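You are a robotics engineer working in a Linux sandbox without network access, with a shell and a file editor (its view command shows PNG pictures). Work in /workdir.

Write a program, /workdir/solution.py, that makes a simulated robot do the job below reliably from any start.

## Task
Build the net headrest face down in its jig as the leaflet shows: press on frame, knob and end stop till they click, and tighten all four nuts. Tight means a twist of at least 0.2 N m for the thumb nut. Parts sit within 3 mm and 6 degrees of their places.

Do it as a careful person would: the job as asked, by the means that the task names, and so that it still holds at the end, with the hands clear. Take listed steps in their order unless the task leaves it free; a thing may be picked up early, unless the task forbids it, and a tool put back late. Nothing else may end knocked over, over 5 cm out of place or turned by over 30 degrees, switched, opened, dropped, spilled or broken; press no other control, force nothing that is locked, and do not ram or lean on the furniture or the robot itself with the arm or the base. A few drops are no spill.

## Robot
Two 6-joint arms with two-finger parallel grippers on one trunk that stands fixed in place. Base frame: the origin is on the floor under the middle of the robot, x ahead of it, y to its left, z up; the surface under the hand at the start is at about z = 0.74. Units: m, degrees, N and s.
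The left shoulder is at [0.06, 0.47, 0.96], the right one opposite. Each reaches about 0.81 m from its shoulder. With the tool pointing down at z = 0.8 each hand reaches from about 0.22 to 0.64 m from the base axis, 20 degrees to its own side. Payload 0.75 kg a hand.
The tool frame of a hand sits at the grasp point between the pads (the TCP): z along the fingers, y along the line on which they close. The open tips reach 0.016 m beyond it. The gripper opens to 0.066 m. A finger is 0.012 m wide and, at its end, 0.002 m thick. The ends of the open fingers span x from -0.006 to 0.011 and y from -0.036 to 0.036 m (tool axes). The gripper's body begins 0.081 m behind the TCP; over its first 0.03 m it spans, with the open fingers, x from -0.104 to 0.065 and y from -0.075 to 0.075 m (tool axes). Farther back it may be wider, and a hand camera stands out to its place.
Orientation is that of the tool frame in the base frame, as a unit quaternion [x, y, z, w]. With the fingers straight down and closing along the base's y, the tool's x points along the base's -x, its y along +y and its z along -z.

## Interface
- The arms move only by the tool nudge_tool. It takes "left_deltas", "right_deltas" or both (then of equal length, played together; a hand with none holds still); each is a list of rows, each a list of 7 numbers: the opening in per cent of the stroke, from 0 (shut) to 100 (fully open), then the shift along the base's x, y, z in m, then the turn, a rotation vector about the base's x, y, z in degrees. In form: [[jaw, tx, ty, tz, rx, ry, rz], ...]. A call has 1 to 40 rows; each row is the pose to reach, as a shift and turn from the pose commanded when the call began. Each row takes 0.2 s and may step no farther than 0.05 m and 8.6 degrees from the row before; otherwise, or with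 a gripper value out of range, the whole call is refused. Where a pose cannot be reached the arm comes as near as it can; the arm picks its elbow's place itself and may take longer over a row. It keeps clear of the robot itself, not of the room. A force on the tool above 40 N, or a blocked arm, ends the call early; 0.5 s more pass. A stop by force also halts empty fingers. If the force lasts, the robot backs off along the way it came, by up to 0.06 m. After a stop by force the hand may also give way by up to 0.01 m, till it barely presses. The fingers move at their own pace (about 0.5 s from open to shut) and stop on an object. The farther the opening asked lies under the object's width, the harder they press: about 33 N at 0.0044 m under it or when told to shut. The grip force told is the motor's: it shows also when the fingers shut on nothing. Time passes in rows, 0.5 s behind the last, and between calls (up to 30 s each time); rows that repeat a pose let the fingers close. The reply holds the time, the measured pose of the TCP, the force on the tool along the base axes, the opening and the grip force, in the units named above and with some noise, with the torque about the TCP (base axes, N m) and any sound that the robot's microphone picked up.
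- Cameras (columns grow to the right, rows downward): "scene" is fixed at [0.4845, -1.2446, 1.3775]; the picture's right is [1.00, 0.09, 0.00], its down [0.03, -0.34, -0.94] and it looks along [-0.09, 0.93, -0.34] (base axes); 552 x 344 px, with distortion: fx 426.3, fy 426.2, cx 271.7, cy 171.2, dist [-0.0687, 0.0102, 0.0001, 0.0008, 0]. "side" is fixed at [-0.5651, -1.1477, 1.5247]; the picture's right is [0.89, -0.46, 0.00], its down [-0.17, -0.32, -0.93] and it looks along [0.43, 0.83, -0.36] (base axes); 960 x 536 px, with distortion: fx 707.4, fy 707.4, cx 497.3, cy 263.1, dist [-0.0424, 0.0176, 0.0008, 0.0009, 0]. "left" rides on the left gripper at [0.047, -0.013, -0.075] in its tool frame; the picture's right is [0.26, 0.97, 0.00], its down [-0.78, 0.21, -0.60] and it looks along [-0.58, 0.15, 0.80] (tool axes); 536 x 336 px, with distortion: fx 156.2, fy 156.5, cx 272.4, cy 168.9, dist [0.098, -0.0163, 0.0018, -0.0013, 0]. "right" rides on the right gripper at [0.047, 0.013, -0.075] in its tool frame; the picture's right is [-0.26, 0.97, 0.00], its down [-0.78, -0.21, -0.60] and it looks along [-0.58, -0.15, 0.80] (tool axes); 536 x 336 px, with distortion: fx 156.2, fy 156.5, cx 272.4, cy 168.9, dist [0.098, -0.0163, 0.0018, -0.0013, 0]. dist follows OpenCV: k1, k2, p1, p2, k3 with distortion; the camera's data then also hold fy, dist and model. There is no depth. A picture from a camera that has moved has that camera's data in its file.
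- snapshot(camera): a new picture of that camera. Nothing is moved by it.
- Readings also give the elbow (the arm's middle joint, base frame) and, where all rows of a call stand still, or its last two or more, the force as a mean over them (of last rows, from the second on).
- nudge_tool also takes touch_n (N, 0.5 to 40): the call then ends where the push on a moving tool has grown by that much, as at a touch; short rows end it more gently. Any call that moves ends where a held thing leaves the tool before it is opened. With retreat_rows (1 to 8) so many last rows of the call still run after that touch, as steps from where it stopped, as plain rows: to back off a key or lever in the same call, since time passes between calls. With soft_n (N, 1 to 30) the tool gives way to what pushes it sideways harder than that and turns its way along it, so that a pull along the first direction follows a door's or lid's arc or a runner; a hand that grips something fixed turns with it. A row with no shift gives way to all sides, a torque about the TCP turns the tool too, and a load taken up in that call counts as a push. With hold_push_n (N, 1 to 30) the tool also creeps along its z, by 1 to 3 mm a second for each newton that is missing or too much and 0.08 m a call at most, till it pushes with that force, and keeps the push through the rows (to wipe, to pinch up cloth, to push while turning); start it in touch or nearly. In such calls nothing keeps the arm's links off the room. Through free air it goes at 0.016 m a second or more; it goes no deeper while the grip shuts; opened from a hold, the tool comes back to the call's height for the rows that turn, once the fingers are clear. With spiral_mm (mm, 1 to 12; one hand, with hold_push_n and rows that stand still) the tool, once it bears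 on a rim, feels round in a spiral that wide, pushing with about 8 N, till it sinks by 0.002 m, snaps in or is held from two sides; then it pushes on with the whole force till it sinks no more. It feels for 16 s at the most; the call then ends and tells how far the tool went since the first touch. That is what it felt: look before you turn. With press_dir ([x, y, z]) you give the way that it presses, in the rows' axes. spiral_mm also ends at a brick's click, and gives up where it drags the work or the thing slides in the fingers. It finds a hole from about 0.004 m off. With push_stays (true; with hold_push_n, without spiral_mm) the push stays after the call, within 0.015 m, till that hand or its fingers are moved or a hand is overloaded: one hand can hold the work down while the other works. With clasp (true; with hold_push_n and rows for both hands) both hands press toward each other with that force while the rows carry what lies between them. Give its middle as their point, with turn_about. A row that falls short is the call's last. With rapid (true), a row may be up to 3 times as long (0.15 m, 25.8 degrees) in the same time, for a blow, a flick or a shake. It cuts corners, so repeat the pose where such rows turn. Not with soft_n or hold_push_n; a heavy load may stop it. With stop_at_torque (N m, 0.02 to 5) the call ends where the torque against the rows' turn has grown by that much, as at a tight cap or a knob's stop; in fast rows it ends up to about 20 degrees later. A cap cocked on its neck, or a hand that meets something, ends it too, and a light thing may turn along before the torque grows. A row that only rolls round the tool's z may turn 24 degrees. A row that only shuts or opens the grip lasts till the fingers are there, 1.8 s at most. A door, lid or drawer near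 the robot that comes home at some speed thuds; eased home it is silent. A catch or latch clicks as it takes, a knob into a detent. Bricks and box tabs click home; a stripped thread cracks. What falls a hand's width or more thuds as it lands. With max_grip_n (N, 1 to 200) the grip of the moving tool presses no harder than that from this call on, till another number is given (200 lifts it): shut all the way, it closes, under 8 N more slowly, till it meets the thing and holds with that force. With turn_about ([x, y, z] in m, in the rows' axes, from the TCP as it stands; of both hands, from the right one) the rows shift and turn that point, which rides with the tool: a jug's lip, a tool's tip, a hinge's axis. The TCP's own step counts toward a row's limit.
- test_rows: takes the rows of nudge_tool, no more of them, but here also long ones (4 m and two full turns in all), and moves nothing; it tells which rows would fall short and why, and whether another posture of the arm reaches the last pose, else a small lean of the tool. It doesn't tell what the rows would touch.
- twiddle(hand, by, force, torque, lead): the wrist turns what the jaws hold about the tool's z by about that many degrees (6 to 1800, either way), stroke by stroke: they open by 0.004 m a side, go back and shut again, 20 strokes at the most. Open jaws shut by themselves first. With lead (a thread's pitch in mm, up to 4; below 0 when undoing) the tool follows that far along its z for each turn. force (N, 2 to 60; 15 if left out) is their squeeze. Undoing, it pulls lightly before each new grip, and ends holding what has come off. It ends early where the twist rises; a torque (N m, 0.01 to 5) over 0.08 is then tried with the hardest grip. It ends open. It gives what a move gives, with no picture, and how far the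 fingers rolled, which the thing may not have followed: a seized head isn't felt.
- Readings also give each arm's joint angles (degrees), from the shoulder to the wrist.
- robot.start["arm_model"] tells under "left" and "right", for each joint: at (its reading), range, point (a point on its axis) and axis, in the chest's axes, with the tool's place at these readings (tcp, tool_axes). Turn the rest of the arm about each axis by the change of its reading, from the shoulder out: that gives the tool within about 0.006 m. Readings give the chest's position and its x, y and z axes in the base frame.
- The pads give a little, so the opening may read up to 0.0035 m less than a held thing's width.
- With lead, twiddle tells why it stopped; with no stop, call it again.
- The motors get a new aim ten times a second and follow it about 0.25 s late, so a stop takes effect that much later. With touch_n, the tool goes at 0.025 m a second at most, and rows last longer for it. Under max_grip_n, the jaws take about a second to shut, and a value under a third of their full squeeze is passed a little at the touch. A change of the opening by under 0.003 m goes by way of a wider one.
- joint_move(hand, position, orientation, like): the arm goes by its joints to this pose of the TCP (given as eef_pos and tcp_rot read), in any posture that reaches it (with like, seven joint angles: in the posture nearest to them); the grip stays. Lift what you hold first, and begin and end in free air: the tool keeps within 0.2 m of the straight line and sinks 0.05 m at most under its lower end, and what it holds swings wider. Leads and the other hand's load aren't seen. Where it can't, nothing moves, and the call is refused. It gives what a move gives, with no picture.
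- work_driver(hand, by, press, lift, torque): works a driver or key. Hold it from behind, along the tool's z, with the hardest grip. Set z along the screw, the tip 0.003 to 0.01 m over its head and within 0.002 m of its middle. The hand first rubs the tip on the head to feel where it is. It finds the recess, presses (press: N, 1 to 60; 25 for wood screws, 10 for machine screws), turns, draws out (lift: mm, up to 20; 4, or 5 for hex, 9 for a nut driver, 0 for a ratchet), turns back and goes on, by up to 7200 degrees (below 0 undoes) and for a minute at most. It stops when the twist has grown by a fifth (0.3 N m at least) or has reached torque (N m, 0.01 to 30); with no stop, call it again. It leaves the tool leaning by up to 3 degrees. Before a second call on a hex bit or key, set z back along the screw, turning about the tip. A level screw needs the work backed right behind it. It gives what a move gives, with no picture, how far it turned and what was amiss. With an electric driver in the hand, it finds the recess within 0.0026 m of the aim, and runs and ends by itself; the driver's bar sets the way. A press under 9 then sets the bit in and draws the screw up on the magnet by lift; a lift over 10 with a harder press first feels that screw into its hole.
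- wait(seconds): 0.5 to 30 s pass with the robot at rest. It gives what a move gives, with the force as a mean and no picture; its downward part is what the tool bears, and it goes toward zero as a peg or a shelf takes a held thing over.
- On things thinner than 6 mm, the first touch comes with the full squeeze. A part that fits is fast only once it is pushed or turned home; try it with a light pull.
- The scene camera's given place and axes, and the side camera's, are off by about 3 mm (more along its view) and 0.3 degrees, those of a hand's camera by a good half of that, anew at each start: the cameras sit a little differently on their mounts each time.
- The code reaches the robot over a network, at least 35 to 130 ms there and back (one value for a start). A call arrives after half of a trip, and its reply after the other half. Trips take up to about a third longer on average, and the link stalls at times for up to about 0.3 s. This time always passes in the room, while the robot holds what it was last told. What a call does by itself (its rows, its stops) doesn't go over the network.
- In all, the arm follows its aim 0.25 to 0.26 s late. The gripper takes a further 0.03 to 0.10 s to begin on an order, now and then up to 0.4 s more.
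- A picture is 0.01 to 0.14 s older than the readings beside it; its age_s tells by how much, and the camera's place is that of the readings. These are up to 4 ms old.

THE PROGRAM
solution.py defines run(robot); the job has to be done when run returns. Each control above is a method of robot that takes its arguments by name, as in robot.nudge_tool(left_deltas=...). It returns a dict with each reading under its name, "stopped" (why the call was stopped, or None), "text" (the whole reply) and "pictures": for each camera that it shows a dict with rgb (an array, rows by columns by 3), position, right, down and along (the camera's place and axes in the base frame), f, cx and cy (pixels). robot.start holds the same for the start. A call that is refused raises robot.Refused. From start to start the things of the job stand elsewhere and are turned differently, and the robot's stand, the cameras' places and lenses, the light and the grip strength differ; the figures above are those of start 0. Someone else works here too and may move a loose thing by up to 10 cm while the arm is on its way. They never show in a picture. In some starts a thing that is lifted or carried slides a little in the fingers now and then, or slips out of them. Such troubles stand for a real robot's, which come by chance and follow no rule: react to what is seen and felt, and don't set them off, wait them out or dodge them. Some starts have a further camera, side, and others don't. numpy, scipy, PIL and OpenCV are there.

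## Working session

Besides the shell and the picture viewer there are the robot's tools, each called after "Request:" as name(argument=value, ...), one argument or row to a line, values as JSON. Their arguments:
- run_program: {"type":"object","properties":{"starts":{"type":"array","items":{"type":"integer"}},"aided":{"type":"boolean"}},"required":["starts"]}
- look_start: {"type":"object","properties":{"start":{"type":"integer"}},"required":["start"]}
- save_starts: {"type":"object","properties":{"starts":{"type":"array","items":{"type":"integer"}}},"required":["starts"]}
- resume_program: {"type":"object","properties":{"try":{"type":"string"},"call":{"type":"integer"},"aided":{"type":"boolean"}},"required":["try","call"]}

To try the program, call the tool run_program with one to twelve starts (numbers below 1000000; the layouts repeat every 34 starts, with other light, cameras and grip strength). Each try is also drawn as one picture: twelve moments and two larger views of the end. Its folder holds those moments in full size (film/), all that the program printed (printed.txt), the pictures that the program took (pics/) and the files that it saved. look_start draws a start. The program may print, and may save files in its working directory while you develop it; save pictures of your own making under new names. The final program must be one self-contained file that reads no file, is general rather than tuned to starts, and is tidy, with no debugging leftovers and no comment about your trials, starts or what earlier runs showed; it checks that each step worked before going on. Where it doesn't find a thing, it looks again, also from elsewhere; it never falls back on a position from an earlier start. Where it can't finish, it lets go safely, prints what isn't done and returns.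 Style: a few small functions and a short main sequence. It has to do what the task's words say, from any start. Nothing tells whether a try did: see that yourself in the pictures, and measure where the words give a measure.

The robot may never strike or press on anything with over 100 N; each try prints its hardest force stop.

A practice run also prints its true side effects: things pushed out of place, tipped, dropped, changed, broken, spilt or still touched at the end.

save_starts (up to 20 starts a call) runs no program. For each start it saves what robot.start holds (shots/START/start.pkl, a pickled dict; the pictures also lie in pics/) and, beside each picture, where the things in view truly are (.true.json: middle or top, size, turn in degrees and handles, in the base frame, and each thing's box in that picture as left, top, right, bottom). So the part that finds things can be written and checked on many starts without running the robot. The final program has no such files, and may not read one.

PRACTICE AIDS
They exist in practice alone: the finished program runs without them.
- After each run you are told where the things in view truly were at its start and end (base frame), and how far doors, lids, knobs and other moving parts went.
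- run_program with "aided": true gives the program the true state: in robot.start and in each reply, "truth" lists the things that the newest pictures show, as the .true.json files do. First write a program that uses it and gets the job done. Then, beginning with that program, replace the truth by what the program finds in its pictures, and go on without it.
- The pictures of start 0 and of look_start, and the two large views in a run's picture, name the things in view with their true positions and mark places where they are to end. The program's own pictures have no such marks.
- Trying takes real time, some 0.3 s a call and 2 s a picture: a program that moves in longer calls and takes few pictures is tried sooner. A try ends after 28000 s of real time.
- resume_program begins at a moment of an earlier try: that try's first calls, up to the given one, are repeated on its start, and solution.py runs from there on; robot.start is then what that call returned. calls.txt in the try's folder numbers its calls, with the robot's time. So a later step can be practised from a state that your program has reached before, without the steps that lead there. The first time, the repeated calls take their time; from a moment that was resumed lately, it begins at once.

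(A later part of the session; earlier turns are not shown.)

```bash
cd /workdir/dev; cat src/g_cell.py src/h_survey.py
```

```text
# ---------------------------------------------------------------- the work cell

NEARNESS = np.c_[np.full((3, 3), 4), (1 / 30, 1 / 30, 0)]


class Part:
    def __init__(self, kind, pose):
        self.kind, self.pose = kind, pose
        self.seat, self.fitter, self.turned = None, None, 0.0

    def body(self):
        return self.kind.shape, self.pose

    def middle(self):
        return apply(self.pose, self.kind.middle)

    def fallen(self):
        """Whether the part lies otherwise than flat and right way up on the table."""
        return not np.allclose(self.pose[2], self.kind.rest[2], atol=1e-3)

    def proud(self):
        """How far a nut still stands above its seat, going by its turns."""
        return max(THREAD - self.turned / 360, 0) * (self.kind is NUT)

    def distance(self, shape, pose):
        return shape.distance(apply(inv(pose) @ self.pose, self.kind.balls[:, :3])).min()


class Cell:
    """The arms and what is known of the jig and the parts."""

    def __init__(self, robot):
        self.calibration, self.parts = Calibration(), []
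        self.jig, self.leaflet = Part(JIG, np.eye(4)), shift(150)
        self.lost, self.dropped, self.visited = [], [], []
        self.arms = {hand: Arm(robot, hand, self.calibration) for hand in SHOULDERS}

    def bodies(self, *without):
        return [part.body() for part in (self.jig, *self.parts) if part not in without]

    def loose(self, kind=None):
        return [part for part in self.parts if not part.seat and kind in (None, part.kind)]

    def forget(self, part, dropped=False):
        """Notes that a part has to be looked for; one that was dropped may lie any way up."""
        self.parts.remove(part)
        self.lost.append(part)
        self.dropped += [part.kind] * dropped

    def missing(self):
        return [kind for kind in KINDS if sum(part.kind is kind for part in self.parts) < kind.count]

    def fitted(self, kind):
        return next(part for part in (self.jig, *self.parts) if part.kind is kind)

    def seated(self, seat):
        return next((part for part in self.parts if part.seat is seat), None)

    def clicks(self):
        """The clicks that were heard, less those that are due and those of parts that came off again."""
        return sum(arm.clicks for arm in self.arms.values())

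    def obstacles(self, *without):
        parts = [(part.kind.room, part.pose) for part in (self.jig, *self.parts) if part not in without]
        return parts + [(LEAFLET, self.leaflet), (STAND, inv(self.calibration.jig()))]

    def repeats(self, hand, tools):
        """For each tool pose, about how often the hand has been over that place in this step already."""
        return sum(np.exp(-np.square((tools - tool)[..., :3, :] * NEARNESS).sum((-2, -1)))
                   for other, tool in self.visited if other == hand)

    def park(self, arm):
        if np.abs(arm.joints - PARKED).max() > 5:
            arm.follow(plan_path(self, arm, PARKED))

    def travel(self, arm, tool):
        """Brings the tool down to a pose from above, with the other arm out of the way."""
        for other in self.arms.values():
            if other is not arm:
                self.park(other)
        self.visited.append((arm.hand, tool))
        above, there = (limited(self.calibration.joints(arm.hand, shift(z=z) @ tool)) for z in (10, 0))
        arm.follow(plan_path(self, arm, above) + [there], learn=True)

    def look(self, arm, view=None):
        """Takes a picture, and improves the calibration by what it shows of the jig."""
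        view, doubt = view or arm.view(), self.calibration.doubt(arm.hand, arm.joints)
        reach = int(np.clip(3 + 8 * np.sqrt(np.trace(doubt[3:, 3:])), 4, 30))
        move, share, information = fit([view], self.jig.body(), view.pose,
                                       2 * doubt + np.diag([1, 1, 1, 0.1, 0.1, 0.1]), self.bodies(self.jig), reach)
        if share > 0.55:
            self.calibration.learn(arm.hand, arm.joints, inv(move) @ view.pose, information)
            view.pose = arm.tool() @ self.calibration.mount(arm.hand)
            arm.set_joints(arm.joints)
        view.balance(self.bodies())
        return view

    def locate(self, views, part, doubt, pivot=None, reach=8):
        """Where the pictures show a part, and the share of its outline that they show there."""
        pivot = shift(*part.middle()) if pivot is None else pivot
        move, share, _ = fit(views, part.body(), pivot, doubt, self.bodies(part), reach)
        return move @ part.pose, share


# ---------------------------------------------------------------- finding things

GRAIN = 2.0
ASIDES = (0, 0), (-60, 50), (-60, -50)
TABLE_AXES = np.arange(-310, 230, GRAIN), np.arange(-610, 610, GRAIN)
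OFF_TABLE = level_grid(np.array([-2000, -305]), np.arange(-900, 901, 50)).reshape(-1, 3)


def correlate(image, template):
    return cv2.filter2D(image.astype(np.float32), -1, template.astype(np.float32), borderType=cv2.BORDER_CONSTANT)


def spot_jig(view):
    """How well a patch of wood on the blue table matches the jig, and where it is."""
    steps = np.arange(-600, 601, 5.0)
    grid = level_grid(steps, steps, 9.0)
    pixels = view.project(grid)
    red, _, blue = np.moveaxis(view.colours(pixels), -1, 0)
    warmth = view.shows(pixels) * ((red - blue) / (red + blue + 20) * 10).clip(-1, 1)
    gap = JIG.shape.distance(grid[70:-70, 70:-70])
    ring = (gap > 0) & (gap < 30)
    scores = correlate(warmth, (gap < 0) / (gap < 0).sum() - ring / ring.sum())
    return scores.max(), grid.reshape(-1, 3)[scores.argmax(), :2]


def tones_of(colours):
    """Lightness, warmth and redness of colours that are given as shares of the table's."""
    return np.log(colours + 0.01) @ np.float32([(1 / 3, 1, 1), (1 / 3, 0, -2), (1 / 3, -1, 1)])


def top_view(views, grid):
    """The tones at the points of a grid, and how well each is seen."""
    total, weights = 0, 1e-6
    for view in views:
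        rays, pixels = view.pose[:3, 3] - grid, view.project(grid)
        weight = view.shows(pixels) * unit(rays)[..., 2] ** 6 * 270 ** 2 / (rays ** 2).sum(-1)
        total, weights = total + view.colours(pixels) / view.table_colour * weight[..., None], weights + weight
    return tones_of((total + 1e-6) / weights[..., None]), weights


def likeness(tones, ranges):
    low, high = np.transpose(ranges)
    return (0.5 + np.minimum(tones - low, high - tones) / [0.2, 0.07, 0.15]).min(-1).clip(0, 1)


@functools.cache
def footprint(kind):
    """A template that is positive on the part, seen from above, and negative round it."""
    steps = np.arange(0, np.linalg.norm(kind.shape.high[:2] - kind.middle[:2]) + 12, GRAIN)
    steps = np.r_[-steps[:0:-1], steps]
    covered = np.any([kind.shape.distance(level_grid(steps + kind.middle[0], steps + kind.middle[1], z)) < 0
                      for z in np.arange(2, kind.shape.high[2], 5)], axis=0)
    gap = GRAIN * cv2.distanceTransform(np.uint8(~covered), cv2.DIST_L2, 5)
    ring = (gap / 2 - 1.5).clip(0, 1) * (gap < 9)
    return covered / covered.sum() - ring / ring.sum()


def matches(views, kind, vacant):
    """The poses in which the vacant part of the table best shows a kind's colour and footprint."""
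    grid, template = level_grid(*TABLE_AXES, kind.look.height), footprint(kind)
    like = likeness(top_view(views, grid)[0], kind.look.tones) * vacant
    yaws, middle = np.arange(0, 360 / len(kind.twins), min(20, 900 / len(template))), (len(template) // 2,) * 2
    scores = np.array([correlate(like, cv2.warpAffine(template, cv2.getRotationMatrix2D(middle, yaw, 1), None))
                       for yaw in yaws])
    best = scores.max(0)
    for _ in range(kind.count + 3):
        i, j = np.unravel_index(best.argmax(), best.shape)
        if best[i, j] > 0.3:
            place = shift(*grid[i, j, :2]) @ turn("z", yaws[scores[:, i, j].argmax()])
            yield from place @ turn("z", (0,) if kind.twins == ROUND else (0, 180 / len(kind.twins))) @ kind.rest
        cv2.circle(best, (int(j), int(i)), len(template) // 3 + 3, 0, -1)


def levelled(kind, like, pose):
    """The pose nearest to the given one that a part comes to when it is slid on the level from like."""
    turned = pose @ inv(like)
    turned = turn("z", np.degrees(np.arctan2(turned[1, 0] - turned[0, 1], turned[0, 0] + turned[1, 1]))) @ like
    return shift(*(apply(pose, kind.middle) - apply(turned, kind.middle))[:2]) @ turned


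def best_views(cell, views, part):
    """Up to three pictures that show most of a part, from near by and from above; the best comes last."""
    points, worth = apply(part.pose, part.kind.balls[:, :3]), {}
    for view in views:
        ray = view.pose[:3, 3] - part.middle()
        worth[view] = view.sees(points, cell.bodies(part)).mean() ** 2 * ray[2] / (ray @ ray)
    return [view for view in sorted(views, key=worth.get)[-3:] if worth[view] >= 0.55 * max(worth.values())]


def contrast(view, part):
    """How much more a part's colour shows on it than round it."""
    look, (points, normals) = part.kind.look, part.kind.shape.skin
    points, normals = apply(part.pose, points), normals @ part.pose[:3, :3].T
    pixels, rays = view.project(points), unit(view.pose[:3, 3] - points)
    facing = (rays * normals).sum(1).clip(0) * (normals[:, 2] + 0.1).clip(0) * view.shows(pixels)
    ring = view.silhouette(*part.body(), 9) & ~view.silhouette(*part.body(), 3) & (view.free > 0)
    inside, outside = (likeness(tones_of(colours / view.table_colour), look.tones)
                       for colours in (values_at(view.rgb, pixels), view.rgb[ring]))
    return np.average(inside, weights=facing + 1e-9) - outside.sum() / (len(outside) + 1)


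def ends_right(view, part):
    """Zero where the light marks that tell a part's ends apart show at the right end, and less where they don't."""
    if not len(part.kind.look.marks):
        return 0
    tones, weights = top_view([view], apply(part.pose @ turn("z", HALF_TURN), part.kind.look.marks))
    return np.average(tones[0, :, 0] - tones[1, :, 0], weights=weights.min(0)).clip(-0.2, 0.2) - 0.2


def examine(cell, views, part):
    """Improves a flat part's pose from the pictures that show it best; returns how well they show it, up to 2."""
    views, scores, doubt = best_views(cell, views, part), [], min(part.kind.size.max() / 10, 8)
    pose, _ = cell.locate(views, part, [doubt, doubt, 0.3, 0.2, 0.2, 6], reach=int(2 * doubt))
    part.pose = levelled(part.kind, part.pose, pose)
    for view in views:
        pose, share = cell.locate([view], part, [2, 2, 0.3, 0.2, 0.2, 3], reach=5)
        scores.append(share + contrast(view, Part(part.kind, pose)) + ends_right(view, Part(part.kind, pose)))
        if share > 0.4:
            part.pose = levelled(part.kind, part.pose, pose)
    return np.mean(scores)


def recognise(cell, views, sure):
    """Adds the missing parts that the pictures show lying flat with a score above sure; returns the doubtful ones."""
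    def fits_in(part):
        return part.kind in cell.missing() and all(
            min(other.distance(*part.body()), part.distance(*other.body())) > -1 for other in cell.parts)

    vacant = np.min([table_gaps(*TABLE_AXES, *body) for body in cell.obstacles()], axis=0) > 3
    found = [Part(kind, pose) for kind in cell.missing() for pose in matches(views, kind, vacant)]
    scores = {part: examine(cell, views, part) for part in found}
    ranking = sorted(scores, key=scores.get, reverse=True)
    for part in ranking:
        if scores[part] > sure and fits_in(part) and part.kind not in cell.dropped:
            note('found', part.kind.name, scores[part], part.pose[:2, 3], yaw_of(part.pose))
            cell.parts.append(part)
    return [part for part in ranking if scores[part] > 0.6 and part.kind in cell.missing()]


class Evidence:
    """The colours and edges in a picture that speak for a kind of part, with those of the known things left out."""

    def __init__(self, cell, view, kind):
        self.view, self.kind, bodies = view, kind, cell.bodies()
        like = likeness(tones_of(view.rgb / view.table_colour), kind.look.tones).astype(np.float32)
        pieces = [apply(pose, piece[:, :3]) for shape, pose in [*bodies, (LEAFLET, cell.leaflet)]
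                  for piece in shape.pieces if len(piece)]
        unclaimed = view.free > 0
        for piece in sorted([*pieces, OFF_TABLE], key=lambda piece: -piece[:, 2].max()):
            region = view.region(piece, 3) & unclaimed
            unclaimed &= ~region
            if like[region].sum() > 0.3 * region.sum():
                like[region] = like[region].clip(0, 0.48)
        like[view.free == 0] = 0.35
        self.colour = cv2.GaussianBlur(like, (5, 5), 1) - 0.5
        known = [view.outline(*body, bodies)[:, :6] for body in bodies if view.shows(view.project(body[1][:3, 3]))]
        self.edges = self.edge_maps(np.vstack([np.zeros((0, 6)), *known]))

    def headings(self, points, directions):
        """The pixels of edge samples, and which of eight directions they run in."""
        pixels = self.view.project(points)
        along = self.view.project(points + directions) - pixels
        return pixels, np.rint(np.arctan2(along[..., 1], along[..., 0]) * 8 / np.pi).astype(int) % 8

    def edge_maps(self, known):
        """For each of the eight directions, how far each pixel is from an edge that runs that way and isn't known."""
        image, maps = np.log(cv2.GaussianBlur(self.view.rgb, (5, 5), 0.9) + 15), []
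        dx, dy = (np.int16(100 * cv2.Sobel(image, -1, *order)) for order in ((1, 0), (0, 1)))
        found = (cv2.Canny(dx, dy, 14, 28, L2gradient=True) > 0) & (self.view.free > 0)
        heading = np.angle(np.square(dy - 1j * dx).sum(2))
        pixels, headings = self.headings(known[:, :3], known[:, 3:])
        for k in range(8):
            empty = np.uint8(~found | (np.cos(heading - k * np.pi / 4) < 0.77))
            for x, y in np.rint(pixels[(headings - k + 1) % 8 < 3]).astype(int).tolist():
                cv2.circle(empty, (x, y), 2, 1, -1)
            clutter = cv2.blur(np.float32(1 - empty), (15, 15))
            maps.append(cv2.distanceTransform(empty, cv2.DIST_L2, 3) + 30 * (clutter - 0.15).clip(0))
        return np.hstack(maps)

    def rate(self, poses, blur):
        """How well a part in each pose would cover the colours and lie on the edges."""
        eyes, shape = apply(inv(poses), self.view.pose[None, :3, 3]), self.kind.shape
        points, normals = (skin[:50] for skin in shape.skin)
        facing = (unit(eyes - points) * normals).sum(2).clip(0) * (poses[:, 2, :3] @ normals.T + 0.3).clip(0)
        covered = (facing * values_at(self.colour, self.view.project(apply(poses, points)))).mean(1)
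        rays = unit(eyes - shape.rims[:, :3])
        first, second = (rays * shape.rims[:, 6:9]).sum(2), (rays * shape.rims[:, 9:12]).sum(2)
        which, rim = np.nonzero(first * second < 0)
        points, directions = np.einsum("nij,nkj->kni", poses[which, :3, :3], shape.rims[rim, :6].reshape(-1, 2, 3))
        pixels, headings = self.headings(points + poses[which, :3, 3], directions)
        pixels[:, 0] = pixels[:, 0].clip(0, self.colour.shape[1] - 1) + self.colour.shape[1] * headings
        near = np.exp(-values_at(self.edges, pixels) / blur)
        return 4 * covered + np.bincount(which, near, len(poses)) / (np.bincount(which, None, len(poses)) + 5)


def height_map(cell):
    """The height of the known things over a grid on the table, pins and studs left out."""
    grid = level_grid(*TABLE_AXES)
    heights = np.zeros(grid.shape[:2], np.float32)
    for shape, pose in cell.bodies():
        corners = apply(pose, shape.edges[:, :3])
        over = ((grid > corners.min(0)) & (grid < corners.max(0)))[..., :2].all(2)
        for z in np.arange(corners[:, 2].min() + 1.5, corners[:, 2].max(), 2):
            inside = shape.distance(apply(inv(pose), grid[over] + [0, 0, z])) < 0
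            heights[over] = np.maximum(heights[over], inside * (z + 1))
    return cv2.morphologyEx(heights, cv2.MORPH_OPEN, np.ones((5, 5)))


def tumble(cell, views, lost, radius):
    """Poses near a lost part's, any way up, in which it would best explain the pictures; the best come first."""
    def dropped(poses):
        points = apply(poses, [*kind.shape.rims[:, :3], *kind.shape.skin[0][:40]])
        below = values_at(heights.T, (points[..., :2] - [axis[0] for axis in TABLE_AXES]) / GRAIN)
        return shift(z=(below - points[..., 2]).max(1)) @ poses

    def shaken(poses, length, angle):
        turns, middles = shift(np.zeros(len(poses))), apply(poses, kind.middle[None])[:, 0].T
        spins = random.normal(size=(len(poses), 3)) * (random.random((len(poses), 3)) < 0.5)
        turns[:, :3, :3] = Rotation.from_rotvec(angle * spins, degrees=True).as_matrix()
        return dropped(shift(*middles + length * random.normal(size=middles.shape)) @ turns @ shift(*-middles) @ poses)

    kind, heights, random = lost.kind, height_map(cell), np.random.default_rng(0)
    pictures = [Evidence(cell, view, kind) for view in views]
    rests = np.array([kind.rest] * 3 + [rest for rests in kind.rests for rest in rests])
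    spots = lost.middle()[:2, None] + random.uniform(-radius, radius, (2, 9000)) * np.linspace(0.3, 1, 9000)
    poses = shift(*spots) @ turn("z", random.uniform(0, 360, 9000)) @ random.choice(rests, 9000)
    poses = np.vstack([shaken(poses, 0, 8), shaken(np.array([lost.pose] * 3000), radius / 8, 18)])
    for count, steps, blur in ((600, 12, 7), (200, 20, 4), (80, 25, 2.5)):
        scores = sum(picture.rate(poses, blur) for picture in pictures)
        poses, scores = poses[np.argsort(-scores)[:count]], -np.sort(-scores)[:count]
        for _ in range(steps):
            moved = shaken(poses, 0.7 * blur, 25 * blur / kind.size.max() ** 0.5)
            tried = sum(picture.rate(moved, blur) for picture in pictures)
            poses, scores = np.where((tried > scores)[:, None, None], moved, poses), np.maximum(tried, scores)
    return poses[np.argsort(-scores)]


def settle(cell, views, kind, pose):
    """The part that the pictures show near a pose, and how well they show it, up to 2."""
    part = Part(kind, pose)
    for doubt, reach in ((2.5, 8), (1.0, 4)):
        doubts = np.repeat([doubt, doubt * 20 / kind.size.max() ** 0.5], 3)
        part.pose, share = cell.locate(views, part, doubts, reach=reach)
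    points = np.pad([*kind.shape.edges[::3, :3], *kind.shape.skin[0][:200]], ((0, 0), (0, 1)))
    afloat = abs(clearance(part.pose, points, cell.bodies(), 30))
    return part, share + np.mean([contrast(view, part) for view in views]) - 0.04 * max(afloat - 1.5, 0)


def plausibility(cell, views, part):
    """What speaks for or against the way up that a part lies: its tell-tale edges, and that large parts seldom flip."""
    kind, found, length = part.kind, 0, 8
    for view in views if kind.tell else ():
        face = apply(part.pose, kind.tell.edges[:, :3].mean(0))
        outward = part.pose[:3, 2] * np.sign(kind.tell.low[2] - kind.middle[2])
        rows = view.outline(kind.tell, part.pose, cell.bodies())
        if len(rows) > 3 and unit(view.pose[:3, 3] - face) @ outward > 0.3:
            edges = Edges(view, rows, 3)
            found += edges.weight @ (edges.match(np.zeros(len(rows)), 1)[0].clip(0, 1) - 0.3)
            length += edges.weight.sum()
    return (0.03 + kind.size.max() / 2000) * (part.pose[2, 2] - 1) + 0.25 * np.tanh(6 * found / length)


def find_fallen(cell, views, lost, radius):
    """The part, and its score, that the pictures best show within radius of a lost one."""
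    kind, poses = lost.kind, [lost.pose]
    for pose in tumble(cell, views, lost, radius):
        if len(poses) < 8 and np.abs(apply(np.array(poses) - pose, kind.balls[:, :3])).max((1, 2)).min() > 8:
            poses.append(pose)
    best, _ = max((settle(cell, views, kind, pose) for pose in poses), key=lambda found: found[1])
    found = [settle(cell, views, kind, best.pose @ flip) for flip in kind.lookalikes()]
    note('fallen', kind.name, *[f"{tilt_of(p.pose):.0f}:{s:.2f}{plausibility(cell, views, p):+.2f}" for p, s in found], best.middle())
    return max(found, key=lambda found: found[1] + plausibility(cell, views, found[0]))


def find_leaflet(views, otherwise):
    """The pose of the leaflet's lower edge: the line beyond the jig where the table's blue gives way to paper."""
    poses = (shift(*np.mgrid[110:215:3, -45:46:15])[..., None, :, :] @ turn("z", range(-14, 15, 2))).reshape(-1, 4, 4)
    before, beyond = (likeness(top_view(views, apply(poses, [(x, y, 0) for y in range(-200, 201, 20)]))[0], PALE)
                      for x in (-5, 5))
    note('leaflet', (beyond - before).mean(1).max(), to_twist(poses[(beyond - before).mean(1).argmax()]))
    steps = (beyond - before).mean(1)
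    return poses[steps.argmax()] if steps.max() > 0.3 else otherwise


def viewpoints(cell, hand, target, distances):
    """Free tool poses from which the camera sees a point above its fingers."""
    sights = apply(MOUNTS[hand], np.outer(distances, unit(np.array([0, -0.55, 1]))))
    leans = turn("z", np.arange(0, 360, 20))[:, None] @ turn("y", np.arange(130, 231, 12.5))
    tools = (shift(*target) @ leans[:, :, None] @ shift(*-sights.T)).reshape(-1, 4, 4)
    tools = tools[cell.calibration.room(hand, tools) > 5]
    if len(tools):
        tools = tools[clearance(tools, padded_gripper(4), cell.obstacles(), 50) > 49]
    return tools


def look_at(cell, target, distance=270, aside=(0, 0)):
    """A picture of a point, taken from about aside of straight above it."""
    options, target = [], np.r_[target, 0][:3]
    for hand, arm in cell.arms.items():
        tools = viewpoints(cell, hand, target, distance + np.array([0, 25, 50, 90, 140, 220]))
        for tool, repeats in zip(tools, cell.repeats(hand, tools) + np.zeros(len(tools))):
            away = (tool @ MOUNTS[hand])[:3, 3] - target - [*aside, distance]
            swing = np.abs(joints_for(hand, cell.calibration.jig() @ tool) - arm.joints).max()
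            options.append((np.linalg.norm(away) + swing / 3 + 25 * repeats, arm, tool))
    if not options:
        raise Trouble("a place can't be looked at")
    _, arm, tool = min(options, key=lambda option: option[0])
    arm.jaws = 4
    cell.travel(arm, tool)
    return cell.look(arm)


def find_jig(cell):
    for waist in (None, 35, 55, 15):
        sightings = []
        for arm in cell.arms.values():
            if waist:
                arm.follow(plan_path(cell, arm, PARKED + [waist * SENSES[arm.hand][0], 10, -20, 0, -10, 0]))
            sightings.append(spot_jig(arm.view()))
        score, place = max(sightings, key=lambda sighting: sighting[0])
        note('jig', sightings)
        if score > 0.85:
            return cell.calibration.move_jig(place)
    raise Trouble("the jig isn't to be seen")


def calibrate(cell, arm):
    """Looks at the jig from the poses that tell most about the arm's errors."""
    calibration, hand = cell.calibration, arm.hand

    def worth(tool):
        joints = calibration.joints(hand, tool)
        far = np.linalg.norm((tool @ MOUNTS[hand])[:3, 3] - [-60, 0, 200 if seen else 290])
        doubt = np.log(np.linalg.det(calibration.doubt(hand, joints))) if seen else 0
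        return doubt - np.abs(joints - arm.joints).max() / 80 - (far / 110) ** 2 - 3 * cell.repeats(hand, tool)

    seen, arm.jaws = 0, 4
    for target in itertools.islice(itertools.cycle(((-70, 0), (-60, 70), (-60, -70))), 16):
        cell.travel(arm, max(viewpoints(cell, hand, target, (220, 290, 370) if seen else (290, 370)), key=worth))
        view = arm.view()
        if not seen:
            view.pose = shift(*-spot_jig(view)[1]) @ view.pose
        cell.look(arm, view)
        seen = sum(sighting[0] == hand for sighting in calibration.sightings)
        if seen >= 7:
            return
    raise Trouble(f"the {hand} camera doesn't make out the jig")


def survey(cell, aside):
    """Pictures of the whole table."""
    targets = ((-210, 70), (-200, 250), (-190, 440), (40, 440), (60, 240), (100, 60))
    views = [look_at(cell, (x, y * j), aside=aside) for j in BOTH for x, y in targets]
    grid = level_grid(np.arange(-270, 131, 20), np.arange(-520, 521, 20))
    for aside in ASIDES:
        seen = top_view(views, grid)[1] + (JIG.shape.distance(grid) < 5)
        if seen.min() < 0.1:
            views.append(look_at(cell, grid.reshape(-1, 3)[seen.argmin(), :2], aside=aside))
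    cell.leaflet = find_leaflet(views, cell.leaflet)
    return views


def look_round(cell, place, distance):
    """Pictures of a place from three sides."""
    asides = distance * np.array([(-0.2, -0.7), (-0.7, 0), (-0.1, 0.7)])
    return [look_at(cell, place, distance, aside) for aside in asides]


def scrutinise(cell, lost):
    """Looks round a lost part's place, and then closely at what shows there, for a part that may lie any way up."""
    kind = lost.kind
    part, score = find_fallen(cell, look_round(cell, lost.middle() * [1, 1, 0.3], 240), lost, 160)
    if score > 0.6:
        views = look_round(cell, part.middle(), 115 + kind.size.max() / 3)
        part, score = find_fallen(cell, views, part, 30)
    if score > 0.95:
        flat = Part(kind, levelled(kind, kind.rest, part.pose))
        if np.abs(apply(flat.pose - part.pose, kind.balls[:, :3])).max() < 3.5:
            part = flat
            examine(cell, views, part)
        note('found fallen', kind.name, score, part.middle(), tilt_of(part.pose))
        cell.parts.append(part)


def identify(cell, views):
    """Adds the missing parts that the pictures show, after a closer look at those that they leave in doubt."""
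    recognise(cell, views, 1.35)
    tried = []
    for part in recognise(cell, views, 1.35):
        alike = [other for other in tried if other.kind is part.kind]
        if part.kind in cell.missing() and len(alike) <= part.kind.count and all(
                np.linalg.norm(other.middle() - part.middle()) > 20 for other in alike):
            tried.append(part)
            if part.kind in cell.dropped:
                scrutinise(cell, part)
            else:
                distance = 150 + part.kind.size.max() / 2
                recognise(cell, [look_at(cell, part.middle(), distance, (0, 50 * j)) for j in BOTH], 1.2)


def find_missing(cell):
    """Looks for lost parts where they were last seen, then for all missing ones over the whole table."""
    while cell.lost:
        lost = cell.lost.pop()
        if lost.kind in cell.missing() and lost.kind not in cell.dropped:
            identify(cell, [look_at(cell, lost.middle() + [0, 60 * j, 0]) for j in BOTH])
        if lost.kind in cell.missing():
            scrutinise(cell, lost)
    for aside in ASIDES:
        if cell.missing():
            identify(cell, survey(cell, aside))
        cell.dropped = cell.missing()
    if cell.missing():
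        raise Trouble(f"the {cell.missing()[0].name} isn't to be seen")
```

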